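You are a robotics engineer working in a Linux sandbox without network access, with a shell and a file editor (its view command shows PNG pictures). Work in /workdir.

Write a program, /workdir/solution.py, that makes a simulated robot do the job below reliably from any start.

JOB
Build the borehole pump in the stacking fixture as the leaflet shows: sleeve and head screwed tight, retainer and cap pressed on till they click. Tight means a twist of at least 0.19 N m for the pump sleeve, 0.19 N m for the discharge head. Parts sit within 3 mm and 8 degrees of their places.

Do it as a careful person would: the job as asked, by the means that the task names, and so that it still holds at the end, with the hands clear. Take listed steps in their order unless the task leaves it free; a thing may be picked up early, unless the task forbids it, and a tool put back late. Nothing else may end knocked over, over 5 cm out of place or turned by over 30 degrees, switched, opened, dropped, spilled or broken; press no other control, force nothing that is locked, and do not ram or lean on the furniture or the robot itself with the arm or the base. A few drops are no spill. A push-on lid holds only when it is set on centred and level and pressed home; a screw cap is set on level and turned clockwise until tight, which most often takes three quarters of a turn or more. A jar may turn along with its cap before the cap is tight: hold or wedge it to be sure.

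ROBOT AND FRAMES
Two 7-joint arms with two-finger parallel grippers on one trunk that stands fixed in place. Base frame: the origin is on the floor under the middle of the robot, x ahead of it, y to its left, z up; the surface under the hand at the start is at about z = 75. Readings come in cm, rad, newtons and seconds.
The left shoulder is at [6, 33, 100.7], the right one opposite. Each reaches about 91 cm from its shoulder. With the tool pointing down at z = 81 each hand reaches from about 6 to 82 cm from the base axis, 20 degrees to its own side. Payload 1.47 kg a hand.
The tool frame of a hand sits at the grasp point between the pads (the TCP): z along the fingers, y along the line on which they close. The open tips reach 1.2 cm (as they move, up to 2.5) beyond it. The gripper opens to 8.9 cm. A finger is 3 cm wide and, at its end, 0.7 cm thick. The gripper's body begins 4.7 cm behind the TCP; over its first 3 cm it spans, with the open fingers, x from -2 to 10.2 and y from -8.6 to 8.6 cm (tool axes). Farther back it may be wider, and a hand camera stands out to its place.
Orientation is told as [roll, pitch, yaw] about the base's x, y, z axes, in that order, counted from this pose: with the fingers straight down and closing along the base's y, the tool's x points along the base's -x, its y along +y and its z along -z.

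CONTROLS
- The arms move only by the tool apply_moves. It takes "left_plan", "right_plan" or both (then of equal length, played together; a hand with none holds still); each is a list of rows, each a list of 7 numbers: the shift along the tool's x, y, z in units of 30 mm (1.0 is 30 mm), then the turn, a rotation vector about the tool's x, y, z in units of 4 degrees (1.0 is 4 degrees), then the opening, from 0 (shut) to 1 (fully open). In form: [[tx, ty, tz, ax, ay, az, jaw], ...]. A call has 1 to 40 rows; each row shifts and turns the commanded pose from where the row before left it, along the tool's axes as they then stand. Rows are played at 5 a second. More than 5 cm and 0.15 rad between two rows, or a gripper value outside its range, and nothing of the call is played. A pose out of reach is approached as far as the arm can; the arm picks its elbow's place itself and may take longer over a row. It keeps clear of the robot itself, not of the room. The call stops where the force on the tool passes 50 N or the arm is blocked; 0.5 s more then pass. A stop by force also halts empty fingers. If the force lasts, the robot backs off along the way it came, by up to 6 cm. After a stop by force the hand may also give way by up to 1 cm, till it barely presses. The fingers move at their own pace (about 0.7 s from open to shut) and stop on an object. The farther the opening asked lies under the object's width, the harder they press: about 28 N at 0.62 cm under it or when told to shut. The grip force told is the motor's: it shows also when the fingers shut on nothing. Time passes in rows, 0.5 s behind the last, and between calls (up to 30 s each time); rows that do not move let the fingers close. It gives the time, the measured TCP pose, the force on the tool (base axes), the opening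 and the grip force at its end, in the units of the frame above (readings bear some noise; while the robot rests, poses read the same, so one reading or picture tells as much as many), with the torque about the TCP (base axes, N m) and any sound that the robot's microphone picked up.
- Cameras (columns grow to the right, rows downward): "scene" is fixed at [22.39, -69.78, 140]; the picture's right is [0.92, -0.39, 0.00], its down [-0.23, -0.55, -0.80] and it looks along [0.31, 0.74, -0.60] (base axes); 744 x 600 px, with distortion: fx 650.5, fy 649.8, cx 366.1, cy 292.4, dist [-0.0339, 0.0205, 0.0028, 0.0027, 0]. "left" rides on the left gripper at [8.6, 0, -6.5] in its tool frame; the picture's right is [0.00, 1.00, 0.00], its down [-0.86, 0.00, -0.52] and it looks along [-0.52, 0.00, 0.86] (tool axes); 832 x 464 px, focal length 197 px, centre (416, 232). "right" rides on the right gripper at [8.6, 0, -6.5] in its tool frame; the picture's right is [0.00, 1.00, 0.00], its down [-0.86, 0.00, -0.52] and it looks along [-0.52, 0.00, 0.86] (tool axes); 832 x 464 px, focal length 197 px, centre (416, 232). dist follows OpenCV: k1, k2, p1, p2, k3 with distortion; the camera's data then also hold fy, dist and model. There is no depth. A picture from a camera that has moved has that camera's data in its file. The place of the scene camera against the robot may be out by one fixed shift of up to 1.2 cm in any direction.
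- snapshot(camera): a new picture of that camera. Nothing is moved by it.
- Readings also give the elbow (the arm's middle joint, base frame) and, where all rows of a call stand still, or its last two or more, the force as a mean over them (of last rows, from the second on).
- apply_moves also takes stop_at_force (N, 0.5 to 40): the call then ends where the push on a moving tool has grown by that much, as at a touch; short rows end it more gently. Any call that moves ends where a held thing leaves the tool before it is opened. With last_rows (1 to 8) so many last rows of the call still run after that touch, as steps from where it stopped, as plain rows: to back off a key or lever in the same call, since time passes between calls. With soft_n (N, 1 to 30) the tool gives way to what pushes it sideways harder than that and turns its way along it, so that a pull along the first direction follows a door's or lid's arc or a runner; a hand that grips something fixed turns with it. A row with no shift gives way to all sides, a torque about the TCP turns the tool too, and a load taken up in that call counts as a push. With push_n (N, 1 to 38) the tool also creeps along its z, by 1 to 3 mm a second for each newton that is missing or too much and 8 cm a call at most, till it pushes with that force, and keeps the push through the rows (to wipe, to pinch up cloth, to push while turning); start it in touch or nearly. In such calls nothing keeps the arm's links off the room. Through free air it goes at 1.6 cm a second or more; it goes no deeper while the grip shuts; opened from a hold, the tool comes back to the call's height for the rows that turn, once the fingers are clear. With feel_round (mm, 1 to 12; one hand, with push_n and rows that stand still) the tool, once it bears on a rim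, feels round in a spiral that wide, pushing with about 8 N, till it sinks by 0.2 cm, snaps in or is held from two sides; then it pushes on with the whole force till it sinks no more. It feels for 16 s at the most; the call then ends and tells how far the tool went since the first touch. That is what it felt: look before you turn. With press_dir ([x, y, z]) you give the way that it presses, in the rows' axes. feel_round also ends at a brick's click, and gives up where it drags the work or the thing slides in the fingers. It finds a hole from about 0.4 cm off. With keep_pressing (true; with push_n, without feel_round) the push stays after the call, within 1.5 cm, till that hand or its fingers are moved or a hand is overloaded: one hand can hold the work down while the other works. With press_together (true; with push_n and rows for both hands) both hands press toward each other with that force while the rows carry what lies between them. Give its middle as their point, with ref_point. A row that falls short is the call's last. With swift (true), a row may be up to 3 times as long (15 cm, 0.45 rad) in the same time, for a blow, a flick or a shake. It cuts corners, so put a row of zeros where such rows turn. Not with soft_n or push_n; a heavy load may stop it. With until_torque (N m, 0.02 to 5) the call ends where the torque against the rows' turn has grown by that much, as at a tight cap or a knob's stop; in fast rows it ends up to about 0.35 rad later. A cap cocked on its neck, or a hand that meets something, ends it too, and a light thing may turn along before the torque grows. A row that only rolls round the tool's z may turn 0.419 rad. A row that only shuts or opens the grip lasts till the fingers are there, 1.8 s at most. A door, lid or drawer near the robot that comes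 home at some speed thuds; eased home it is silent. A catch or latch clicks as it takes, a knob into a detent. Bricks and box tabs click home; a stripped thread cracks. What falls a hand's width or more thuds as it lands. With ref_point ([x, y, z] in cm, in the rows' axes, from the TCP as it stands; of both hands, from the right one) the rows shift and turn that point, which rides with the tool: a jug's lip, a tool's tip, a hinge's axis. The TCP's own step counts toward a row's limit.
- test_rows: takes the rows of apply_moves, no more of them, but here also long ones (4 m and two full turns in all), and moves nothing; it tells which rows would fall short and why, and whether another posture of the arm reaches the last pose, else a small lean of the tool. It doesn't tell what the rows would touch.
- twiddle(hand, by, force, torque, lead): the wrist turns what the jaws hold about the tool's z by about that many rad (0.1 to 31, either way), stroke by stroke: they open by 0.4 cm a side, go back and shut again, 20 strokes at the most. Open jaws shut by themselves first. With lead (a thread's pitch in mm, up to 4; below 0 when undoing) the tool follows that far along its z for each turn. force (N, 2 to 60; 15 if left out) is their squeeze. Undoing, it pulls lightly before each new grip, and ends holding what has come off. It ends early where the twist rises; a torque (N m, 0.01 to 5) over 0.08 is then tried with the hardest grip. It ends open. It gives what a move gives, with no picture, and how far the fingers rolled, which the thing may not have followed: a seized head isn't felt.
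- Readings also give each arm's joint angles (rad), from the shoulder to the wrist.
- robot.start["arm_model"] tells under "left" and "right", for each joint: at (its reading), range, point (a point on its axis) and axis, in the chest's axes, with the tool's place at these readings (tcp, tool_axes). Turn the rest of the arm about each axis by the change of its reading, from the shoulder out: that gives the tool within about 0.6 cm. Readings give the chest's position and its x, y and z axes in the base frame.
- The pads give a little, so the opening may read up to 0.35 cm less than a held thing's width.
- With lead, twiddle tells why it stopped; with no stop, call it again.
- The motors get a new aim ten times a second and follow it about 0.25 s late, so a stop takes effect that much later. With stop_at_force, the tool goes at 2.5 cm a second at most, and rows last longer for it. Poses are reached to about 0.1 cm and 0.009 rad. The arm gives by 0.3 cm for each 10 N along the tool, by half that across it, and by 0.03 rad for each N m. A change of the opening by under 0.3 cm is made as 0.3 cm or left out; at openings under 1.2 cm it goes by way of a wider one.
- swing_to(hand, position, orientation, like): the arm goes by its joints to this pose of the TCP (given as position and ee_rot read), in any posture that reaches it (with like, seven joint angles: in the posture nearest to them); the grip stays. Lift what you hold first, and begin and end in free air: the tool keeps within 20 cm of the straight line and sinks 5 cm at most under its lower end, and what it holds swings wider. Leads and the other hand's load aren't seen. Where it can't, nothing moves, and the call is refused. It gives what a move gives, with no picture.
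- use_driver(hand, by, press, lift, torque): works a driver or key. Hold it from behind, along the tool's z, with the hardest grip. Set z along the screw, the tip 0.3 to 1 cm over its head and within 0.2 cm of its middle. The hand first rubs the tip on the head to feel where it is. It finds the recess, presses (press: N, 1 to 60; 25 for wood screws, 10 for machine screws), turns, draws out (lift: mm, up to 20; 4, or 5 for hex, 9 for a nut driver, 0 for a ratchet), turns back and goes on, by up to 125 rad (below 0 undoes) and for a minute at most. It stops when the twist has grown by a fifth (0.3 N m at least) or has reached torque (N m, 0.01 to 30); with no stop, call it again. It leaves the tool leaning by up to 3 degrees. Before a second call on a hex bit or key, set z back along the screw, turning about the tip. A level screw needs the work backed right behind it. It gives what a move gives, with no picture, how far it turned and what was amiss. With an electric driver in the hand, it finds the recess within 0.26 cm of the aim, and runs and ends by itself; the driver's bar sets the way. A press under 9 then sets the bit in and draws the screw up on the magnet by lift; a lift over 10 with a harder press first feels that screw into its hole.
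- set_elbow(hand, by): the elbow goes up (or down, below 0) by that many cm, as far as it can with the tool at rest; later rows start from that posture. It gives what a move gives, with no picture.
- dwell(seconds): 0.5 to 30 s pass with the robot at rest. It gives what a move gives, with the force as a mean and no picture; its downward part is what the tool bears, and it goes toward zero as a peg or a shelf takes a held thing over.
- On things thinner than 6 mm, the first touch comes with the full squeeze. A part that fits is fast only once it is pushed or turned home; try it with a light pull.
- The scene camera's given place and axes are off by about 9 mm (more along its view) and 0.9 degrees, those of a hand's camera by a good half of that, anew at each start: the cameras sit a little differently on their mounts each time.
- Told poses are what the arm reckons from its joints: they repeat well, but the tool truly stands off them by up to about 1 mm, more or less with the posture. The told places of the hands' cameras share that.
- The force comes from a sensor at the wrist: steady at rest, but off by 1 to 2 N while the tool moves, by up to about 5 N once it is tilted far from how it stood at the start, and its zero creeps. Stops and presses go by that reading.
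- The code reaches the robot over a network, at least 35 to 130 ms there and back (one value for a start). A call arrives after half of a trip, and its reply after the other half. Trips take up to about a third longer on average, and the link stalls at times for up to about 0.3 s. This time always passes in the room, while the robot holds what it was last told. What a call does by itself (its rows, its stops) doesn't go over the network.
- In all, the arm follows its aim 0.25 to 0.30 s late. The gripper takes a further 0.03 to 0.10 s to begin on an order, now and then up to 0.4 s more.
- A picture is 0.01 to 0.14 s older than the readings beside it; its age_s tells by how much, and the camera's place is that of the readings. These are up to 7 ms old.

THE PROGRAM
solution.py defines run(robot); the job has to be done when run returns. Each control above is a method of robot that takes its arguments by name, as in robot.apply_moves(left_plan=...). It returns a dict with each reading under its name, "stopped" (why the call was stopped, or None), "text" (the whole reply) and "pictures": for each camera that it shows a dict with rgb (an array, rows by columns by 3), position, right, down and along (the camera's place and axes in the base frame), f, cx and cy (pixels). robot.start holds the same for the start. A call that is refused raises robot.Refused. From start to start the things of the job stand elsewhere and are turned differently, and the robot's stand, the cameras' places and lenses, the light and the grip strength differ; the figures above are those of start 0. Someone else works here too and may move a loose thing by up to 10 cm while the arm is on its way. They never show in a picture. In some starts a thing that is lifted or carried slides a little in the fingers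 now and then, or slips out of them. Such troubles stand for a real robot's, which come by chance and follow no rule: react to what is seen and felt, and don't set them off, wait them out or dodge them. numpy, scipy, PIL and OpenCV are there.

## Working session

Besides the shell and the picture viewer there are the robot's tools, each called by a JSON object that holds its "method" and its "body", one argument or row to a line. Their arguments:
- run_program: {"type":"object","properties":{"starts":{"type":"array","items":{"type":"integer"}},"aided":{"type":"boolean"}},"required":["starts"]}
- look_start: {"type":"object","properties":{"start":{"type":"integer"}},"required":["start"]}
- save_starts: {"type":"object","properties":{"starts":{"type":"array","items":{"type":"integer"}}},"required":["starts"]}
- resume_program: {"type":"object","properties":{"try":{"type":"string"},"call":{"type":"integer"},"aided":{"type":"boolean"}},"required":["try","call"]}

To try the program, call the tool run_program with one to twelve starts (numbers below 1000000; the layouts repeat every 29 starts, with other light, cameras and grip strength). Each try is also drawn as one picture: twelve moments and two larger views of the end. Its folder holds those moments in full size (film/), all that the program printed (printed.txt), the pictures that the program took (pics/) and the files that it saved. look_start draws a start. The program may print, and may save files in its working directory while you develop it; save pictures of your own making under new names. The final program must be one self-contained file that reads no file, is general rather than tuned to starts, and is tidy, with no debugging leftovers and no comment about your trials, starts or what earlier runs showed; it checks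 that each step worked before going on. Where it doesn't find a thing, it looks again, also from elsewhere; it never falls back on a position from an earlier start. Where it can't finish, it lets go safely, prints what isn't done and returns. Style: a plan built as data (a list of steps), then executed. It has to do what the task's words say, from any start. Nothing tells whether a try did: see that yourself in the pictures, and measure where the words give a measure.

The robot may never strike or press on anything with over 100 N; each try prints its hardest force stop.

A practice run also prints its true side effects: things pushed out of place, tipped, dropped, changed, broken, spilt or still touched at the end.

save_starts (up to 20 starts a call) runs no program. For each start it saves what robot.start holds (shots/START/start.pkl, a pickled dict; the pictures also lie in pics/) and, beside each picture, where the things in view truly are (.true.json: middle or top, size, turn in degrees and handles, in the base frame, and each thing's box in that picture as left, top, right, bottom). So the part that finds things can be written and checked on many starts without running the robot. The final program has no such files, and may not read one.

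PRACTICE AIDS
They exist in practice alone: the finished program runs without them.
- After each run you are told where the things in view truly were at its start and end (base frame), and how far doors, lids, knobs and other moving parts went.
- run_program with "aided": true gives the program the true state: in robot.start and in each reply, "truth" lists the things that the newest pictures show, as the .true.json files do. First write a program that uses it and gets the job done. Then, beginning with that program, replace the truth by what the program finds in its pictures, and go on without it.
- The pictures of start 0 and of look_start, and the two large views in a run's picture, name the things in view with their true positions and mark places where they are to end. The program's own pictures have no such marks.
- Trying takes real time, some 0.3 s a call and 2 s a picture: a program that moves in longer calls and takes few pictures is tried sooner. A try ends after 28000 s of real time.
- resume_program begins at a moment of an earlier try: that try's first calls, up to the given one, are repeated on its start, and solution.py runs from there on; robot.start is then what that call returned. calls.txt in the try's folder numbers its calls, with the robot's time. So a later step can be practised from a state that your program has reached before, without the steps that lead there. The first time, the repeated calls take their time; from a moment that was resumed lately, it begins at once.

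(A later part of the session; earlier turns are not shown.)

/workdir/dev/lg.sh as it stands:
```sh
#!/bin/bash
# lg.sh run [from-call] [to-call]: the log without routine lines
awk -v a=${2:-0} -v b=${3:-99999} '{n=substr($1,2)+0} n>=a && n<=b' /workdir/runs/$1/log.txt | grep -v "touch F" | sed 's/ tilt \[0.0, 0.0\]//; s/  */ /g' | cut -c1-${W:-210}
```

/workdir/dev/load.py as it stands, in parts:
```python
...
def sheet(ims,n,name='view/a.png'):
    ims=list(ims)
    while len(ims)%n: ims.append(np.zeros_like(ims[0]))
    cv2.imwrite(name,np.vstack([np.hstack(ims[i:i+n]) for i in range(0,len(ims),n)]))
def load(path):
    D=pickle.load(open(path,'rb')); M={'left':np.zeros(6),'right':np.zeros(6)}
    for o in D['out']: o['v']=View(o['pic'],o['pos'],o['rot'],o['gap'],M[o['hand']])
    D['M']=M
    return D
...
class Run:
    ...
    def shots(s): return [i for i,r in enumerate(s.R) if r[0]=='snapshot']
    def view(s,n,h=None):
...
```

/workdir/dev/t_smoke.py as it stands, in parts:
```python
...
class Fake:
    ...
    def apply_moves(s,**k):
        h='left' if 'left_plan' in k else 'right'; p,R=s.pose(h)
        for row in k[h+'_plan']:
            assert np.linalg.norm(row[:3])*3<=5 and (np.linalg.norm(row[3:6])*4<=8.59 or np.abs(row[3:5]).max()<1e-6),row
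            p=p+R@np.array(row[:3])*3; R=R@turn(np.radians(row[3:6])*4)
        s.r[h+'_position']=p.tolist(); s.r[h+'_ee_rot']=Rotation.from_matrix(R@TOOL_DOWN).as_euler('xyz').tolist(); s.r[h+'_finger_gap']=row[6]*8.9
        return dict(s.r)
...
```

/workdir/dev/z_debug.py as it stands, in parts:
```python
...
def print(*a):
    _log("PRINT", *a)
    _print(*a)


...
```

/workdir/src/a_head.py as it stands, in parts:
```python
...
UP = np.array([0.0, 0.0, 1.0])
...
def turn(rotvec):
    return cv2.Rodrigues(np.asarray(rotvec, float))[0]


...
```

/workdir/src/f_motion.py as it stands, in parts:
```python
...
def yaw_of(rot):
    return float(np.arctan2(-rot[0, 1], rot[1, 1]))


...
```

```bash
cd /workdir; dev/lg.sh 010_start0 43 150 | grep -v "lowered to 9" | cut -c1-170; echo ...; dev/lg.sh 010_start0 610 | grep -v "lowered to" | cut -c1-200 | tail -40; ls runs/010_start0 runs/010_start0/film; cat dev/load.py
```

```text
[43 103s] fit housing r5 sup 0.86 at [52.99, 9.98, 76.05] d [0.03, -0.04, -0.01] tilt [0.0, 0.2]
[43 103s] BUILT housing at [-0.01, -0.05, 1.05]
[43 103s] choose left shaft [56.2, 29.0, 75.6] spin 180 lean 0.00
[45 106s] fit shaft r7 sup 0.90 at [56.16, 29.02, 75.6] d [0.01, 0.0, 0.0] tilt [-0.2, 0.0]
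[48 110s] fit shaft r4 sup 0.81 at [56.07, 29.03, 75.6] d [-0.09, 0.02, 0.0] tilt [-0.3, 0.0]
[49 112s] closed gap 0.99 joints [-0.2, 0.2, 0.3, 2.0, -0.1, 0.9, 0.1]
[52 116s] fit shaft r3 sup 0.47 at [50.14, 11.85, 83.04] d [0.21, 0.04, -0.11] tilt [-0.5, -0.3]
[52 116s] fit shaft r14 sup 0.75 at [50.57, 11.55, 82.05] d [0.63, -0.26, -1.1] tilt [-7.5, 3.7]
[52 116s] fit housing r4 sup 0.81 at [53.07, 10.01, 76.0] d [0.08, -0.03, -0.05]
[52 116s] mouth-axis [0.08, -0.03, 6.55] joints [0.0, 0.1, 0.5, 2.0, -0.1, 1.1, -0.0]
[57 126s] lowered to 3.47 off axis [-0.01, -0.02] F [-0.2, 1.0, -0.8] gap 0.81
[60 129s] fit shaft r5 sup 0.43 at [52.94, 10.02, 78.6] d [-0.05, 0.0, 0.14] tilt [-0.2, -0.3]
[60 129s] BUILT shaft at [-0.06, -0.01, 3.6]
[60 129s] choose left impeller [48.6, 42.1, 75.0] spin 150 lean -0.52
[62 133s] fit impeller r7 sup 0.90 at [48.64, 42.07, 75.0] d [0.03, 0.02, 0.0]
[65 138s] search ['impeller'] -> [('impeller', [35.3, 27.2]), ('impeller', [38.3, 39.9]), ('impeller', [34.5, 18.3]), ('impeller', [43.2, 47.1])]
[67 140s] PRINT the impeller has been moved
[67 140s] choose left impeller [43.2, 47.1, 75.0] spin 165 lean -0.52
[69 142s] fit impeller r7 sup 0.90 at [43.28, 47.06, 75.0] d [0.06, -0.04, 0.0]
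[72 146s] fit impeller r4 sup 0.75 at [43.27, 47.08, 75.0] d [-0.01, 0.02, 0.0]
[72 146s] bore_angle -0.03852424953809946
[73 148s] closed gap 1.56 joints [-0.1, 0.0, -0.3, 2.7, 1.5, 0.3, -2.1]
[76 153s] fit impeller r3 sup 0.75 at [52.02, 13.33, 94.25] d [0.03, 0.09, 0.0] tilt [0.3, 0.0]
[76 153s] fit impeller r14 sup 0.75 at [52.02, 13.33, 94.24] d [0.03, 0.09, -0.0] tilt [0.2, 0.2]
[76 153s] fit shaft r4 sup 0.84 at [53.0, 10.04, 78.61] d [0.01, 0.0, 0.0] tilt [1.3, 0.4]
[76 153s] mouth-axis [0.32, 0.1, 17.8] joints [0.1, -0.1, 0.1, 2.2, 0.6, 0.8, -1.4]
[82 169s] lowered to 6.59 off axis [0.08, -0.06] F [0.6, 0.6, 0.4] gap 1.56
[85 173s] fit impeller r5 sup 0.99 at [53.08, 9.97, 81.4] d [0.01, -0.0, -0.19] tilt [0.1, -0.1]
[85 173s] BUILT impeller at [0.09, -0.06, 6.4]
[85 173s] choose left diffuser [39.2, 8.6, 75.0] spin 105 lean -0.52
[87 176s] fit diffuser r7 sup 0.25 at [38.9, 8.44, 75.0] d [-0.35, -0.15, 0.0]
[87 176s] search ['diffuser'] -> [('diffuser', [61.4, 3.9]), ('diffuser', [32.1, -23.6]), ('diffuser', [40.5, -1.7])]
[87 176s] PRINT the diffuser is not where it was seen
[87 176s] choose right diffuser [40.5, -1.7, 75.0] spin 180 lean -0.52
[90 185s] fit diffuser r7 sup 0.49 at [39.85, -2.26, 75.0] d [-0.65, -0.51, 0.0]
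[93 190s] fit diffuser r4 sup 0.82 at [39.62, -2.25, 75.0] d [-0.22, 0.0, 0.0]
[94 192s] closed gap 4.80 joints [-1.1, -0.5, 2.0, 2.6, 0.0, 0.0, 1.0]
[97 198s] fit diffuser r3 sup 0.84 at [53.98, 6.68, 94.34] d [0.07, -0.01, 0.02] tilt [-0.1, -0.3]
[97 198s] fit diffuser r14 sup 0.82 at [53.98, 6.68, 94.34] d [0.07, -0.0, 0.02] tilt [-0.1, -0.4]
[97 198s] fit shaft r4 sup 0.53 at [53.06, 10.11, 78.61] d [0.0, 0.01, 0.0] tilt [-0.4, 1.2]
[97 198s] mouth-axis [0.0, 0.0, 17.8] joints [-0.1, 0.5, 0.8, 1.6, 0.2, 1.0, -1.3]
[102 213s] lowered to 6.72 off axis [0.11, -0.1] F [0.3, 0.8, 1.2] gap 4.80
[105 216s] fit diffuser r5 sup 0.92 at [53.19, 9.9, 81.3] d [0.01, -0.1, -0.42] tilt [-0.2, 0.5]
[105 216s] BUILT diffuser at [0.13, -0.2, 6.3]
[105 216s] choose left impeller [38.3, 39.9, 75.0] spin 135 lean -0.52
[108 226s] fit impeller r7 sup 0.87 at [38.36, 39.9, 75.0] d [0.03, 0.02, 0.0]
[111 230s] fit impeller r4 sup 0.75 at [38.35, 39.91, 75.0] d [-0.01, 0.01, 0.0]
[111 230s] bore_angle -0.1947423130598803
[112 231s] closed gap 1.59 joints [0.1, -0.1, -0.5, 2.8, 1.1, 0.5, -2.2]
[115 236s] fit impeller r3 sup 0.82 at [49.82, 8.35, 94.22] d [0.05, 0.04, -0.1] tilt [0.6, -0.1]
[115 236s] fit impeller r14 sup 0.82 at [49.8, 8.33, 94.16] d [0.03, 0.02, -0.17] tilt [1.1, 0.1]
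[115 236s] fit shaft r4 sup 0.76 at [52.95, 10.04, 78.6] d [-0.04, 0.0, -0.0] tilt [-0.6, -0.2]
[115 236s] mouth-axis [-0.18, -0.03, 17.8] joints [-0.9, -0.7, 1.4, 2.2, 0.4, 0.8, 0.8]
[120 250s] lowered to 8.82 off axis [0.08, 0.0] F [0.4, 0.3, 0.3] gap 1.59
[123 254s] fit impeller r5 sup 1.00 at [53.03, 10.03, 83.8] d [-0.04, -0.01, -0.02] tilt [0.1, 0.4]
[123 254s] BUILT impeller at [0.04, -0.01, 8.8]
[123 254s] choose right diffuser [32.1, -23.6, 75.0] spin 120 lean -0.52
[126 262s] fit diffuser r7 sup 0.96 at [32.04, -23.58, 75.0] d [-0.03, -0.02, 0.0]
[129 267s] fit diffuser r4 sup 0.78 at [32.03, -23.57, 75.0] d [-0.01, 0.01, 0.0]
[130 269s] closed gap 4.80 joints [-0.6, -0.7, 1.5, 2.9, 0.4, 0.5, 1.5]
[132 275s] <apply_moves> heard: thud | stopped in row 20 (right hand): the held thing left the tool F [-0.2, 0.2, 1.3] T [-0.09, 0.0, -0.01]
[132 275s] PRINT the diffuser slipped out of the fingers
[135 279s] search ['diffuser'] -> [('diffuser', [61.4, 3.9]), ('diffuser', [50.3, -4.1])]
[135 279s] choose right diffuser [50.3, -4.1, 75.0] spin 255 lean -0.52
[137 282s] fit diffuser r7 sup 0.56 at [50.17, -4.12, 75.0] d [-0.1, -0.03, 0.0]
[140 287s] fit diffuser r4 sup 0.53 at [50.14, -4.05, 75.0] d [-0.03, 0.07, 0.0]
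[141 289s] closed gap 4.80 joints [0.1, 0.4, 0.4, 2.3, 1.0, 0.3, -1.7]
[144 294s] fit diffuser r3 sup 0.68 at [49.64, 9.3, 94.45] d [-0.06, 0.07, 0.06] tilt [0.0, -0.2]
[144 294s] fit diffuser r14 sup 0.68 at [49.64, 9.3, 94.46] d [-0.06, 0.07, 0.06] tilt [0.0, -0.2]
[144 294s] fit shaft r4 sup 0.75 at [53.03, 10.17, 78.6] d [-0.03, 0.07, -0.0] tilt [0.3, 1.1]
[144 294s] mouth-axis [0.03, 0.34, 17.8] joints [0.6, 0.2, 0.3, 2.0, -0.6, 0.6, 1.0]
...
[610 872s] fit diffuser r3 sup 0.70 at [49.36, 9.13, 94.47] d [0.04, -0.01, 0.02] tilt [0.1, -0.0]
[610 872s] fit diffuser r14 sup 0.69 at [49.36, 9.12, 94.46] d [0.03, -0.01, 0.01] tilt [0.1, -0.0]
[610 872s] fit shaft r4 sup 0.52 at [53.07, 10.13, 78.6] d [0.01, 0.03, -0.0] tilt [0.5, 0.3]
[610 872s] mouth-axis [0.0, 0.0, 17.8] joints [0.7, 0.2, 0.2, 2.0, -0.6, 0.6, 1.0]
[731 1012s] PRINT the diffuser does not go down to its seat
[731 1012s] PRINT Not done: the diffuser could not be fitted
[731 1012s] cpu 31 s
runs/010_start0:
calls.txt
film
film.png
log.txt
pics
printed.txt
replies.pkl
solution.py

runs/010_start0/film:
00_0s.png
01_46s.png
02_88s.png
03_126s.png
04_185s.png
05_263s.png
06_329s.png
07_459s.png
08_629s.png
09_776s.png
10_906s.png
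11_1012s.png
import sys,time,pickle,glob,json; sys.path.insert(0,'dev')
exec(''.join(open(f).read() for f in sorted(glob.glob('/workdir/src/*.py'))))
np.set_printoptions(precision=3,suppress=True,linewidth=160)
def crop(v,P,w=70,s=3,draw=None):
    u,vv=v.project(P); M=np.array([[-s,0,s*(u+w)],[0,-s,s*(vv+w)]],float)
    im=cv2.warpAffine(v.rgb[:,:,::-1].astype(np.uint8),M,(int(2*w*s),int(2*w*s)),flags=cv2.INTER_CUBIC)
    for pts,col in (draw or []):
        for q in np.asarray(pts).reshape(-1,2)@M[:,:2].T+M[:,2]: cv2.circle(im,(int(round(q[0]*16)),int(round(q[1]*16))),14,col,-1,cv2.LINE_AA,4)
    return im
def sheet(ims,n,name='view/a.png'):
    ims=list(ims)
    while len(ims)%n: ims.append(np.zeros_like(ims[0]))
    cv2.imwrite(name,np.vstack([np.hstack(ims[i:i+n]) for i in range(0,len(ims),n)]))
def load(path):
    D=pickle.load(open(path,'rb')); M={'left':np.zeros(6),'right':np.zeros(6)}
    for o in D['out']: o['v']=View(o['pic'],o['pos'],o['rot'],o['gap'],M[o['hand']])
    D['M']=M
    return D
def true_pos(o,kind):
    c=[t for t in o['truth'] if t['name'].endswith(kind)]
    if not c: return None
    t=min(c,key=lambda t:np.linalg.norm(np.array(t['centre'][:2])-o['pos'][:2]))
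    return np.array(t['centre'][:2]+[75.]),np.radians(t['yaw'])
def overlay(v,b,w=70,s=3,blockers=(),at=None):
    g=Sighting(v,b,blockers)
    px=v.project(b.pos+g.local@b.rot.T)
    return crop(v,b.pos+b.rot[:,2]*1.5 if at is None else at,w,s,[(px,(0,0,255)),(g.found[g.weights>0.3],(0,255,0))])
def calib(D):
    D['fix']={}
    for h in ('left','right'):
        vs=[o['v'] for o in D['out'] if o['tag']=='fixture' and o['hand']==h]
        b,q=calibrate(D['M'][h],Body(SHAPES['fixture'],D['F']),vs); D['fix'][h]=b
        print(h,len(vs),D['M'][h],b.pos,rotvec_of(b.rot),round(q,2))
import re,os
class Run:
        s.path='/workdir/runs/'+path; s.R=pickle.load(open(s.path+'/replies.pkl','rb')); s.M={'left':np.zeros(6),'right':np.zeros(6)}; s.axis={}
        s.log=open(s.path+'/log.txt').read().split('\n')
        for l in s.log:
            m=re.match(r'\[(\d+) .*calib n\d+ (\[.*?\]) fixture (\[.*?\])',l)
            if m:
                n=int(m[1]); h=[r for r in s.R[:n+1] if r[0]=='snapshot'][-1][1]['camera']; s.M[h][:]=eval(m[2]); s.axis[h]=np.array(eval(m[3]))
    def shots(s): return [i for i,r in enumerate(s.R) if r[0]=='snapshot']
    def view(s,n,h=None):
        name,kw,r=s.R[n]; h=h or kw['camera']; pic=dict(r['pictures'][h])
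        k=sum(1 for q in s.R[1:n+1] if not isinstance(q[2],str))
        fs=sorted(glob.glob(s.path+'/pics/*_%s.png'%h)); idx=[i for i,q in enumerate(s.R) if not isinstance(q[2],str) and h in q[2]['pictures']].index(n)
        pic['rgb']=cv2.imread(fs[idx])[:,:,::-1]
        truth=r.get('truth'); r=[q[2] for q in s.R[:n+1] if not isinstance(q[2],str) and h+'_position' in q[2]][-1]
        v=View(pic,np.array(r[h+'_position']),Rotation.from_euler('xyz',r[h+'_ee_rot']).as_matrix()@TOOL_DOWN,r[h+'_finger_gap'],s.M[h]); v.truth=truth; v.hand=h
        return v
```

View /workdir/runs/010_start0/film.png

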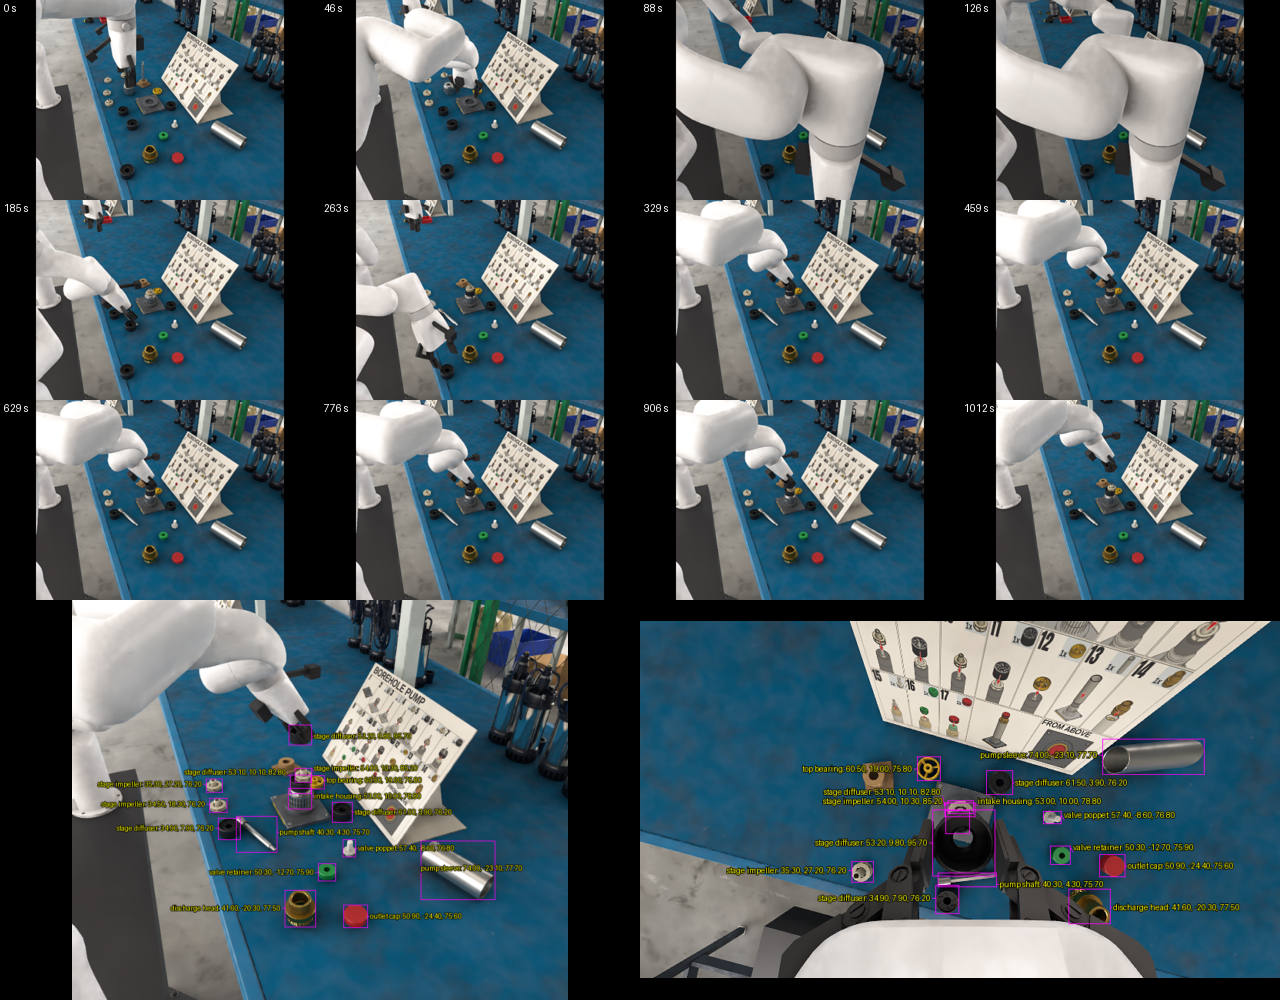

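```bash
cd /workdir; cat > /tmp/a.py <<'E'
exec(open('dev/load.py').read())
r=Run('010_start0'); print(r.shots())
ims=[]
for n in (48,52,60,135,137,140,144,610):
    v=r.view(n)
    ims.append(cv2.resize(v.rgb[:,216:616,::-1].astype(np.uint8),None,fx=1,fy=1))
    print(n,[(t['name'],t['centre'],t.get('yaw'),{k:t[k] for k in t if k not in('name','centre','yaw','box','size')}) for t in v.truth if 'shaft' in t['name'] and 'block' not in t['name'] or (n>130 and 'diffuser' in t['name'] and abs(t['centre'][0]-50.5)<2)])
sheet(ims,4)
E
python /tmp/a.py
```

```text
[5, 7, 11, 13, 15, 17, 19, 22, 24, 26, 28, 30, 33, 37, 43, 45, 48, 52, 60, 62, 65, 69, 72, 76, 85, 87, 90, 93, 97, 105, 108, 111, 115, 123, 126, 129, 135, 137, 140, 144, 264, 453, 610]
48 [('pump shaft', [56.1, 29.0, 82.5], -69.0, {'tilt': 0, 'foot_top_z': [75.6, 89.4]})]
52 [('pump shaft', [50.0, 11.8, 87.0], -92.0, {'tilt': 1, 'foot_top_z': [80.1, 93.9]})]
60 [('pump shaft', [49.7, 11.2, 80.9], -60.0, {'tilt': 39, 'foot_top_z': [74.8, 87.0]})]
135 [('pump shaft', [40.3, 4.3, 75.7], -159.0, {'tilt': 92, 'foot_top_z': [74.5, 76.9]}), ('stage diffuser', [50.2, -4.2, 76.2], 91.0, {'tilt': 180, 'foot_top_z': [75.0, 77.4]})]
137 [('pump shaft', [40.3, 4.3, 75.7], -159.0, {'tilt': 92, 'foot_top_z': [74.5, 76.9]}), ('stage diffuser', [50.2, -4.2, 76.2], 91.0, {'tilt': 180, 'foot_top_z': [75.0, 77.4]})]
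140 [('pump shaft', [40.3, 4.3, 75.7], -159.0, {'tilt': 92, 'foot_top_z': [74.5, 76.9]}), ('stage diffuser', [50.2, -4.2, 76.2], 91.0, {'tilt': 180, 'foot_top_z': [75.0, 77.4]})]
144 [('pump shaft', [40.3, 4.3, 75.7], -159.0, {'tilt': 92, 'foot_top_z': [74.5, 76.9]}), ('stage diffuser', [49.6, 9.2, 95.6], 31.0, {'tilt': 180, 'foot_top_z': [94.4, 96.8]})]
610 [('pump shaft', [40.3, 4.3, 75.7], -159.0, {'tilt': 92, 'foot_top_z': [74.5, 76.9]}), ('stage diffuser', [49.3, 9.0, 95.6], 31.0, {'tilt': 180, 'foot_top_z': [94.4, 96.8]})]
```

```bash
cd /workdir; cat > /tmp/a.py <<'E'
exec(open('dev/load.py').read())
r=Run('010_start0')
for n in list(range(46,60))+list(range(130,136)):
    name,kw,rep=r.R[n]
    if name=='snapshot': print(n,'snap'); continue
    h='left' if 'left_plan' in kw else 'right'
    print(n,len(kw[h+'_plan']),rep['time_s'],rep[h+'_position'],rep[h+'_ee_rot'],rep[h+'_finger_gap'],rep[h+'_finger_force'],rep[h+'_force'],rep[h+'_torque'],rep['stopped'])
E
python /tmp/a.py; sed -n 1,5p runs/010_start0/calls.txt | cut -c1-300; cat runs/010_start0/printed.txt | tail -20
```

```text
46 1 106.9 [56.12, 28.97, 93.46] [0.0, 0.003, 3.142] 3.03 0.0 [0.4, 0.3, -0.2] [-0.04, 0.07, 0.0] None
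47 13 110.2 [56.18, 29.0, 87.69] [0.0, 0.004, -3.142] 3.03 0.0 [0.5, 0.2, -0.3] [-0.03, 0.08, 0.01] None
48 snap
49 2 111.9 [56.17, 28.97, 87.68] [0.0, 0.003, 3.141] 0.99 27.9 [0.5, 0.2, -0.3] [-0.03, 0.07, 0.0] None
50 4 113.3 [56.14, 28.97, 90.72] [0.0, 0.005, 3.141] 0.81 27.3 [0.7, 0.3, -0.1] [-0.06, 0.09, 0.0] None
51 8 115.7 [50.12, 11.64, 95.23] [-0.005, -0.009, 2.62] 0.81 27.9 [0.3, 0.3, -1.3] [0.01, 0.19, 0.01] None
52 snap
53 4 117.5 [54.44, 9.16, 96.24] [0.005, -0.154, 2.621] 0.81 27.8 [0.1, 0.6, 0.3] [-0.07, 0.15, 0.02] None
54 3 118.8 [54.39, 9.2, 95.07] [0.004, -0.154, 2.621] 0.81 27.9 [0.1, 0.4, -1.4] [-0.02, 0.14, 0.02] None
55 2 119.8 [54.37, 9.23, 95.15] [0.003, -0.152, 2.621] 0.81 27.7 [0.1, 0.2, -1.1] [-0.03, 0.02, 0.0] None
56 2 120.9 [54.27, 9.26, 95.16] [0.005, -0.158, 2.621] 0.81 27.7 [0.6, 0.2, -1.3] [-0.06, 0.06, 0.01] None
57 23 126.1 [54.33, 9.23, 91.56] [0.005, -0.16, 2.621] 0.81 27.9 [-0.2, 1.0, -0.8] [0.01, 0.13, 0.01] None
58 2 127.3 [54.42, 9.17, 91.55] [0.003, -0.16, 2.621] 2.43 0.0 [0.5, 0.5, 0.0] [-0.07, 0.08, 0.02] None
59 5 129.0 [54.36, 9.17, 96.4] [0.003, -0.157, 2.62] 2.43 0.1 [0.6, 0.0, 0.1] [0.0, 0.09, 0.0] None
130 2 268.6 [31.67, -23.19, 78.32] [0.002, 0.52, 2.1] 4.8 27.7 [0.1, 0.5, 0.8] [-0.01, 0.02, -0.04] None
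131 4 270.0 [31.64, -23.15, 81.33] [0.002, 0.52, 2.098] 4.8 27.9 [0.0, 0.5, 0.2] [-0.03, -0.02, -0.03] None
132 23 274.6 [51.07, 3.37, 96.76] [0.002, 0.515, -1.801] 0.0 3.5 [-0.2, 0.2, 1.3] [-0.09, 0.0, -0.01] stopped in row 20 (right hand): the held thing left the tool; the commanded pose is now the measured one
133 2 276.5 [51.08, 3.39, 96.74] [0.002, 0.517, -1.801] 6.81 0.1 [0.1, 0.8, 0.6] [-0.13, 0.04, 0.0] None
134 9 278.9 [51.06, 3.36, 102.75] [0.002, 0.517, -1.801] 6.81 0.1 [0.5, 0.5, 0.6] [-0.09, 0.08, 0.02] None
135 snap
1 4.4 s apply_moves
2 5.7 s apply_moves
3 10.9 s apply_moves
4 17.8 s apply_moves
5 17.9 s snapshot
the impeller has been moved
the diffuser is not where it was seen
the diffuser slipped out of the fingers
the diffuser does not go down to its seat
the diffuser does not go down to its seat
the diffuser does not go down to its seat
the diffuser does not go down to its seat
Not done: the diffuser could not be fitted
```

View /workdir/view/a.png

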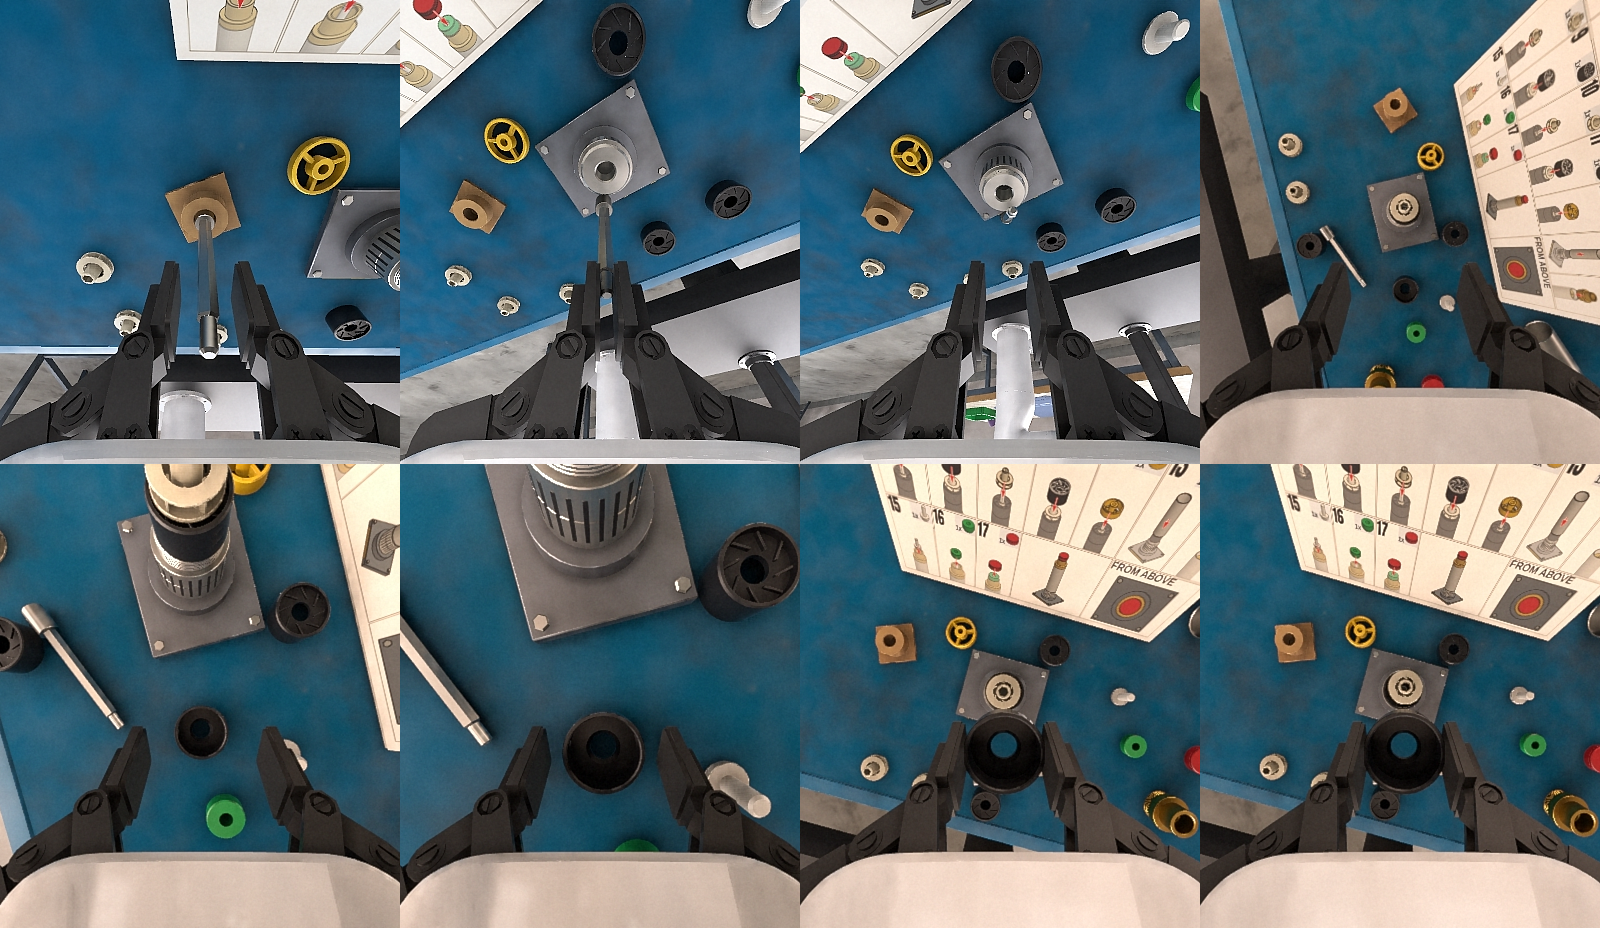

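```bash
cd /workdir; cat > /tmp/a.py <<'E'
exec(open('dev/load.py').read())
for name in ('010_start26',):
    r=Run(name)
    fx=[t for t in r.R[0][2]['truth'] if 'fixture' in t['name']][0]; print(fx, r.axis)
    for i,l in enumerate(r.log):
        m=re.match(r'\[(\d+) .*fit (\w+) r3 sup (\S+) at (\[.*?\]) d (\[.*?\]) tilt (.*)',l)
        if m:
            v=r.view(int(m[1])); p=np.array(eval(m[4])); d=np.array(eval(m[5]))
            c=[t for t in v.truth if t['name'].endswith(m[2])]
            if not c: print(m[2],'none'); continue
            t=min(c,key=lambda t:np.linalg.norm(np.array(t['centre'])-p))
            true=np.r_[t['centre'][:2],t['foot_top_z'][0]]; off=r.axis[v.hand]-np.r_[fx['centre'][:2],75]
            R=turn(yaw_of(v.tool_rot)*UP)
            mo=[x for x in r.log[i:i+6] if 'mouth-axis' in x]
            print(m[1],v.hand[0],m[2],m[3],'fit-true',(p-off-true)@R,'prior-true',(p-d-off-true)@R,'tilt',t['tilt'],m[6],'yaw',round(np.degrees(yaw_of(v.tool_rot))), mo[0].split('axis')[1].split('joints')[0] if mo else '')
E
python /tmp/a.py; dev/lg.sh 010_start26 | grep -E "lowered|BUILT|PRINT|heard|twiddle" | cut -c1-130 | head -90
```

```text
[42 100s] lowered to 1.95 off axis [-0.04, -0.02] F [-1.0, 0.4, -3.1] gap 5.56
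[46 105s] lowered to 2.03 off axis [-0.08, 0.02] F [-1.1, 0.4, -3.0] gap 5.56
[51 110s] lowered to 2.00 off axis [-0.02, 0.02] F [-1.4, 0.0, -3.4] gap 5.56
[55 115s] lowered to 2.11 off axis [-0.11, 0.01] F [-1.0, 0.6, -3.1] gap 5.56
[60 120s] lowered to 2.11 off axis [-0.02, -0.02] F [-0.6, 0.3, -3.0] gap 5.56
[65 126s] lowered to 2.08 off axis [0.05, -0.06] F [-0.7, 0.1, -3.1] gap 5.56
[69 131s] lowered to 1.89 off axis [-0.05, 0.03] F [-0.7, -0.5, -4.0] gap 5.56
[73 135s] lowered to 1.93 off axis [-0.07, 0.01] F [-1.0, 0.6, -3.1] gap 5.56
[77 139s] lowered to 2.06 off axis [0.04, -0.08] F [-0.5, 0.9, -3.3] gap 5.56
[81 144s] lowered to 2.20 off axis [0.07, 0.01] F [0.6, -0.1, -2.1] gap 5.56
[86 150s] lowered to 2.10 off axis [-0.07, 0.01] F [-0.5, 0.2, -2.7] gap 5.56
[91 156s] lowered to 2.20 off axis [-0.04, 0.0] F [-0.3, -0.7, -2.4] gap 5.56
[96 162s] lowered to 2.18 off axis [-0.07, -0.03] F [-0.1, 0.4, -3.4] gap 5.56
[101 168s] lowered to 2.22 off axis [0.11, -0.07] F [0.1, 0.2, -2.3] gap 5.56
[106 174s] lowered to 2.18 off axis [0.12, -0.04] F [0.2, -0.5, -2.0] gap 5.56
[111 180s] lowered to 2.21 off axis [0.29, -0.04] F [0.3, 0.0, -2.5] gap 5.56
[116 186s] lowered to 2.05 off axis [0.0, 0.11] F [-0.4, -0.4, -3.5] gap 5.56
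[121 191s] lowered to 1.92 off axis [-0.1, 0.02] F [-0.2, -2.5, -2.5] gap 5.56
[125 199s] lowered to 1.02 off axis [-0.08, 0.02] F [1.6, -0.7, -1.6] gap 5.56
[128 202s] BUILT housing at [-0.07, 0.02, 1.07]
[142 224s] lowered to 4.02 off axis [-0.04, -0.03] F [0.1, 0.2, 0.1] gap 1.00
[145 227s] BUILT shaft at [0.14, -0.03, 3.97]
[159 257s] lowered to 6.64 off axis [0.07, 0.01] F [-0.2, -0.2, 0.3] gap 1.56
[162 261s] BUILT impeller at [-0.01, 0.03, 6.49]
[177 290s] lowered to 6.48 off axis [0.03, 0.06] F [-1.7, 0.2, 5.0] gap 4.75
[180 294s] BUILT diffuser at [0.01, 0.13, 6.13]
[195 324s] lowered to 8.98 off axis [-0.01, -0.15] F [-0.9, 0.6, 6.4] gap 1.56
[198 327s] BUILT impeller at [-0.01, -0.01, 9.05]
[208 346s] PRINT the diffuser slipped out of the fingers
[224 377s] lowered to 8.99 off axis [0.07, -0.04] F [0.0, 0.2, 0.5] gap 4.75
[227 380s] BUILT diffuser at [-0.01, -0.03, 8.89]
[241 406s] lowered to 11.42 off axis [0.07, 0.08] F [-0.2, 0.0, 0.9] gap 1.60
[244 409s] BUILT impeller at [0.07, 0.04, 11.51]
[258 437s] lowered to 11.48 off axis [-0.07, -0.05] F [-0.3, 0.5, 0.5] gap 4.75
[261 440s] BUILT diffuser at [-0.03, -0.03, 11.48]
[274 463s] lowered to 13.84 off axis [0.06, 0.03] F [-0.6, 0.4, 5.3] gap 1.60
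[277 466s] BUILT impeller at [0.05, -0.02, 13.89]
[283 476s] PRINT the fingers met something on their way down to the diffuser
[285 477s] PRINT the diffuser has been moved
[298 501s] lowered to 13.85 off axis [0.11, 0.03] F [-0.2, 0.6, 0.3] gap 4.75
[301 504s] BUILT diffuser at [0.05, 0.01, 13.78]
[315 530s] lowered to 16.23 off axis [-0.02, -0.02] F [-0.3, -0.5, 0.5] gap 4.80
[318 533s] BUILT bearing at [0.01, -0.02, 16.24]
[331 557s] lowered to 0.06 off axis [-6.95, 20.11] F [0.1, -0.3, -3.1] gap 5.44
[347 586s] lowered to 6.17 off axis [0.06, 0.03] F [0.4, 0.0, -1.7] gap 5.40
[348 656s] <twiddle> fingers rolled: 17.977 | strokes: 8 | stopped: the twist at the wrist rose to the torque asked for F [-0.1, 0
[351 659s] BUILT sleeve at [-0.25, -0.1, 5.68]
[365 685s] lowered to 17.95 off axis [-0.05, -0.01] F [-0.2, 0.1, -2.3] gap 3.96
[366 750s] <twiddle> fingers rolled: 18.5 | strokes: 7 F [-0.3, 0.0, -0.4] T [0.01, -0.04, 0.0]
[369 752s] BUILT head at [-0.05, 0.02, 17.54]
[381 774s] lowered to 21.60 off axis [-0.09, 0.01] F [-0.8, -0.3, 0.5] gap 1.20
[384 778s] lowered to 21.70 off axis [0.03, 0.01] F [-0.3, 0.2, 0.3] gap 1.20
[389 783s] lowered to 21.66 off axis [-0.0, 0.11] F [-0.9, -0.3, 0.3] gap 1.20
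[394 789s] lowered to 21.64 off axis [-0.01, 0.12] F [-1.0, -0.4, 0.4] gap 1.20
[399 794s] lowered to 21.58 off axis [-0.14, 0.06] F [-0.9, -0.4, 0.3] gap 1.20
[404 800s] lowered to 21.58 off axis [-0.04, -0.11] F [-0.7, -0.1, -0.3] gap 1.20
[409 806s] lowered to 21.63 off axis [0.01, -0.08] F [-1.0, -0.6, 0.3] gap 1.20
[413 811s] lowered to 21.65 off axis [0.22, 0.04] F [-1.3, -0.4, -0.1] gap 1.20
[418 817s] lowered to 21.84 off axis [0.08, 0.13] F [-1.2, -0.4, -1.1] gap 1.20
[422 822s] lowered to 21.59 off axis [-0.06, 0.23] F [-0.6, -0.5, 1.0] gap 1.20
[427 827s] lowered to 21.59 off axis [-0.09, 0.11] F [-0.7, -0.2, 0.3] gap 1.20
[432 833s] lowered to 21.58 off axis [-0.2, 0.01] F [-0.2, 0.2, 0.4] gap 1.20
[437 840s] lowered to 19.61 off axis [-0.2, -0.12] F [-0.6, -0.2, 0.4] gap 1.20
[440 843s] BUILT poppet at [-0.12, -0.08, 19.58]
[454 865s] lowered to 21.95 off axis [-0.01, -0.03] F [-1.3, 0.1, 0.7] gap 3.52
[455 872s] <apply_moves> heard: snap F [-2.8, -1.2, 21.5] T [-0.09, 0.03, 0.02]
[455 872s] lowered to 21.74 off axis [0.29, 0.31] F [-2.8, -1.2, 21.5] gap 3.52
[458 875s] BUILT retainer at [-0.02, -0.02, 21.85]
[470 896s] lowered to 23.31 off axis [-0.03, 0.06] F [-0.5, 0.4, 0.3] gap 4.28
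[475 901s] lowered to 23.38 off axis [0.08, 0.1] F [-0.7, 0.1, 0.2] gap 4.28
[480 907s] lowered to 23.35 off axis [0.1, 0.1] F [-0.8, 0.3, -0.4] gap 4.28
[483 911s] lowered to 23.29 off axis [0.01, 0.07] F [0.0, 0.1, 0.3] gap 4.28
[487 917s] lowered to 22.89 off axis [-0.02, 0.03] F [-0.9, 0.0, 2.1] gap 4.28
[488 924s] <apply_moves> heard: snap F [-2.5, -1.4, 22.4] T [-0.04, 0.03, -0.05]
[488 924s] lowered to 22.68 off axis [0.11, 0.11] F [-2.5, -1.4, 22.4] gap 4.24
[491 928s] BUILT cap at [-0.03, -0.03, 22.67]Traceback (most recent call last):
  File "/tmp/a.py", line 4, in <module>
    fx=[t for t in r.R[0][2]['truth'] if 'fixture' in t['name']][0]; print(fx, r.axis)
       ~~~~~~~~~~~~~~~~~~~~~~~~~~~~~~~~~~~~~~~~~~~~~~~~~~~~~~~~~^^^
IndexError: list index out of range
```

```bash
cd /workdir; python - <<'E'
import pickle
R=pickle.load(open('runs/010_start26/replies.pkl','rb'))
print(R[0][2]['truth'][:3]); print(sorted({t['name'] for r in R if isinstance(r[2],dict) for t in (r[2].get('truth') or [])}))
print(R[366][2]['text'][:1500]); print(R[348][2]['stopped'], [k for k in R[348][2]])
E
sed -i "s/fx=\[t for t in r.R\[0\]\[2\]\['truth'\] if 'fixture' in t\['name'\]\]\[0\]/fx=[t for t in r.view(145).truth if 'housing' in t['name']][0]/" /tmp/a.py; python /tmp/a.py
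```

```text
[{'name': 'intake housing', 'centre': [58.3, 40.0, 77.8], 'size': [5.6, 5.6, 5.6], 'yaw': -68.0, 'tilt': 0, 'foot_top_z': [75.0, 80.6]}, {'name': 'pump shaft', 'centre': [68.4, 11.8, 82.5], 'size': [1.8, 1.8, 13.8], 'yaw': -65.0, 'tilt': 0, 'foot_top_z': [75.6, 89.4]}, {'name': 'stage impeller', 'centre': [43.0, -1.9, 76.2], 'size': [4.0, 4.0, 2.4], 'yaw': -103.0, 'tilt': 0, 'foot_top_z': [75.0, 77.4]}]
['discharge head', 'intake housing', 'outlet cap', 'pump shaft', 'pump sleeve', 'stage diffuser', 'stage impeller', 'top bearing', 'valve poppet', 'valve retainer']
time_s: 749.7
left_position: [42.08, 52.04, 102.95]
left_ee_rot: [0.004, -0.001, -2.657]
left_force: [0.1, -0.5, 0.2]
left_mean force: [0.14, -0.51, 0.14]
left_torque: [0.1, 0.01, 0.0]
left_finger_gap: 8.47
left_finger_force: 0.0
left_joint angles: [-0.522, -0.236, 0.031, 2.108, 0.012, 1.272, -0.01]
left_elbow: [4.6, 32.01, 130.4]
right_position: [57.84, 0.22, 98.28]
right_ee_rot: [-0.007, 0.005, 0.866]
right_force: [-0.3, 0.0, -0.4]
right_mean force: [-0.36, -0.1, -0.32]
right_torque: [0.01, -0.04, 0.0]
right_finger_gap: 6.04
right_finger_force: 0.0
right_joint angles: [0.71, 0.518, -0.194, 1.302, 0.091, 1.333, 2.796]
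right_elbow: [21.1, -21.4, 123.6]
chest position: [-0.0, 0.0, 100.7]
chest axes: [[1.0, 0.0, 0.0], [0.0, 1.0, 0.0], [0.0, 0.0, 1.0]]
fingers rolled: 18.5
strokes: 7
the twist at the wrist rose to the torque asked for ['stopped', 'text', 'time_s', 'left_position', 'left_ee_rot', 'left_force', 'left_mean force', 'left_torque', 'left_finger_gap', 'left_finger_force', 'left_joint angles', 'left_elbow', 'right_position', 'right_ee_rot', 'right_force', 'right_mean force', 'right_torque', 'right_finger_gap', 'right_finger_force', 'right_joint angles', 'right_elbow', 'chest position', 'chest axes', 'fingers rolled', 'strokes', 'truth', 'pictures']
{'name': 'intake housing', 'centre': [58.0, 0.0, 78.8], 'size': [5.6, 5.6, 5.6], 'yaw': -88.0, 'tilt': 0, 'foot_top_z': [76.0, 81.6]} {'left': array([58.03,  0.11, 75.  ]), 'right': array([57.99,  0.15, 75.  ])}
38 l housing 0.92 fit-true [ 0.053 -0.025  0.03 ] prior-true [ 0.003  0.071 -0.01 ] tilt 0 [0.3, 0.0] yaw 174  [0.02, 0.02, 2.14] 
137 l shaft 0.78 fit-true [0.024 0.059 0.11 ] prior-true [-0.084  0.148  0.09 ] tilt 0 [0.3, -0.1] yaw 150  [-0.03, 0.04, 6.6] 
154 l impeller 0.89 fit-true [-0.025 -0.014 -0.01 ] prior-true [-0.133  0.081 -0.01 ] tilt 1 [0.1, -0.1] yaw 106  [-0.04, -0.08, 17.8] 
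171 l diffuser 0.86 fit-true [-0.003 -0.045 -0.09 ] prior-true [-0.043  0.025  0.02 ] tilt 0 [0.1, -0.2] yaw 120  [-0.12, 0.05, 17.8] 
189 l impeller 0.61 fit-true [ 0.127  0.078 -0.07 ] prior-true [ 0.112  0.134 -0.06 ] tilt 2 [0.7, 0.4] yaw -164  [0.0, 0.0, 17.8] 
220 r diffuser 0.85 fit-true [0.045 0.003 0.02 ] prior-true [0.103 0.002 0.06 ] tilt 0 [-0.4, -0.4] yaw -120  [0.0, 0.0, 17.8] 
236 r impeller 0.84 fit-true [0.07  0.011 0.06 ] prior-true [0.134 0.014 0.03 ] tilt 2 [-0.0, -0.1] yaw -144  [-0.03, -0.01, 17.8] 
253 r diffuser 0.86 fit-true [0.065 0.032 0.01 ] prior-true [0.063 0.068 0.   ] tilt 0 [0.8, 0.8] yaw -150  [0.01, -0.01, 17.8] 
270 r impeller 0.80 fit-true [-0.019  0.012  0.14 ] prior-true [0.058 0.001 0.04 ] tilt 1 [0.1, 0.1] yaw -122  [-0.01, -0.01, 17.8] 
294 r diffuser 0.93 fit-true [ 0.081 -0.     0.1  ] prior-true [0.065 0.032 0.1  ] tilt 0 [1.0, 0.7] yaw -150  [0.06, -0.03, 17.8] 
311 l bearing 0.86 fit-true [0.061 0.035 0.   ] prior-true [ 0.079  0.103 -0.02 ] tilt 0 [-0.4, -0.0] yaw 150  [-0.04, 0.02, 17.81] 
327 l sleeve 0.74 fit-true [0.046 0.022 0.01 ] prior-true [ 0.043  0.073 -0.04 ] tilt 0 [0.2, -0.1] yaw 165 
342 l sleeve 0.94 fit-true [-0.017 -0.01   0.03 ] prior-true [-0.015  0.107  0.05 ] tilt 1 [0.3, -0.3] yaw 150  [0.0, 0.0, 17.51] 
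361 r head 0.81 fit-true [0.058 0.001 0.   ] prior-true [0.077 0.094 0.02 ] tilt 0 [-0.3, 0.2] yaw -150  [-0.07, -0.0, 18.79] 
378 r poppet 0.69 fit-true [0.15 0.04 0.01] prior-true [0.15 0.04 0.  ] tilt 0 [-0.3, -0.2] yaw -150  [-0.03, 0.0, 22.29] 
449 r retainer 0.91 fit-true [ 0.123  0.09  -0.06 ] prior-true [0.026 0.124 0.01 ] tilt 0 [0.6, 0.4] yaw -150  [0.02, 0.03, 22.95] 
467 r cap 0.84 fit-true [ 0.077  0.013 -0.04 ] prior-true [-0.023  0.06  -0.05 ] tilt 2 [0.3, 0.2] yaw -150  [0.03, 0.01, 23.53] 
```

```bash
cd /workdir; python - <<'E'
import pickle
R=pickle.load(open('runs/010_start26/replies.pkl','rb'))
for n in (39,40,41,42,125,379,380,381,437,469,470,487):
    name,kw,rep=R[n]; h='left' if 'left_plan' in kw else 'right'
    print(n,len(kw[h+'_plan']),{k:v for k,v in kw.items() if 'plan' not in k},rep[h+'_position'],rep[h+'_ee_rot'],rep[h+'_force'])
E
cp solution.py /tmp/dev_build.py
cat > solution.py <<'E'
import numpy as np
from scipy.spatial.transform import Rotation
DOWN=np.diag([-1.,1,-1])
def run(robot):
    H='left'; S={'r':robot.start}
    pos=lambda: np.array(S['r'][H+'_position']); rot=lambda: Rotation.from_euler('xyz',S['r'][H+'_ee_rot']).as_matrix()@DOWN
    def mv(rows,**k):
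        S['r']=robot.apply_moves(**{H+'_plan':[list(map(float,r))+[0.0] for r in rows]},**k); return S['r']
    def goto(p,R,n=3):
        for i in range(2):
            d=(p-pos())@rot()/3/n; a=np.degrees(Rotation.from_matrix(rot().T@R).as_rotvec())/4/n
            mv([list(d)+list(a)]*n+[[0]*6]); n=1
    P0,R0=pos(),rot(); z0=P0[2]-2.65
    P0=P0+[-0.06,0.04,0]
    def spiral(n,rad,turns,tw):
        s=np.linspace(0,1,n+1); r=rad*s; a=2*np.pi*turns*s
        p=np.c_[r*np.cos(a)/3,r*np.sin(a)/3,0*s,0*s,0*s,tw/4*s*np.sin(2*np.pi*turns*0.62*s)]
        return np.diff(p,axis=0)
    for mode in 'ABCD':
        out=[]
        for dx,dy,tw in ((0.15,0,0),(0,-0.25,0),(-0.2,0.2,5),(0.1,0.1,-10),(0,0,18)):
            goto(P0+[dx,dy,0],Rotation.from_rotvec([0,0,np.radians(tw)]).as_matrix()@R0)
            mv([[0,0,0.04,0,0,0]]*16,stop_at_force=6); h1=pos()[2]-z0; t0=S['r']['time_s']
            if mode=='A': r=mv([[0,0,0.025,0,0,0]]*20,stop_at_force=18)
            if mode=='B': r=mv(spiral(40,0.35,4,12),push_n=7)
            if mode=='C': r=mv([[0]*6]*3,push_n=10,feel_round=4)
            if mode=='D': r=mv([[0]*6]*15,push_n=10,soft_n=1.5)
            extra=[l for l in r['text'].split('\n') if not l.startswith(('left_','right_','chest','time_s'))]
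            print(mode,dx,dy,tw,'h %.2f -> %.2f'%(h1,pos()[2]-z0),np.round((pos()-P0)[:2],2),'rot',np.round(np.degrees(Rotation.from_matrix(rot()@R0.T).as_rotvec()),1),r[H+'_force'],'%.0fs'%(r['time_s']-t0),' '.join(extra)[:110])
            mv([[0,0,-(P0[2]-pos()[2])/3/3,0,0,0]]*3)
E
```

```text
39 3 {} [58.22, -0.04, 83.24] [0.005, 0.003, 3.038] [-0.2, -0.4, -4.1]
40 3 {} [58.29, 0.04, 82.13] [0.005, 0.003, 3.04] [-0.1, 0.2, -3.8]
41 2 {} [58.03, 0.04, 81.93] [0.005, 0.003, 3.04] [0.3, 0.1, -3.8]
42 17 {'stop_at_force': 6.0} [58.0, 0.01, 81.23] [0.005, 0.003, 3.04] [-1.0, 0.4, -3.1]
125 14 {'stop_at_force': 6.0} [57.97, 0.05, 80.3] [0.007, 0.002, 3.04] [1.6, -0.7, -1.6]
379 3 {} [58.22, 0.28, 104.27] [0.002, -0.035, -2.616] [-0.2, 0.2, -0.3]
380 3 {} [58.24, 0.33, 103.25] [0.002, -0.035, -2.616] [-0.2, 0.2, -0.4]
381 24 {'stop_at_force': 6.0} [58.16, 0.32, 102.02] [0.002, -0.035, -2.616] [-0.8, -0.3, 0.5]
437 17 {'stop_at_force': 6.0} [58.06, 0.18, 100.03] [0.0, -0.037, -2.614] [-0.6, -0.2, 0.4]
469 3 {} [58.07, 0.15, 101.58] [-0.002, 0.012, -2.62] [-0.1, 0.7, -0.3]
470 17 {'stop_at_force': 6.0} [58.0, 0.18, 100.86] [-0.002, 0.01, -2.62] [-0.5, 0.4, 0.3]
487 14 {'stop_at_force': 6.0} [57.99, 0.13, 100.44] [-0.004, 0.021, -2.62] [-0.9, 0.0, 2.1]
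```

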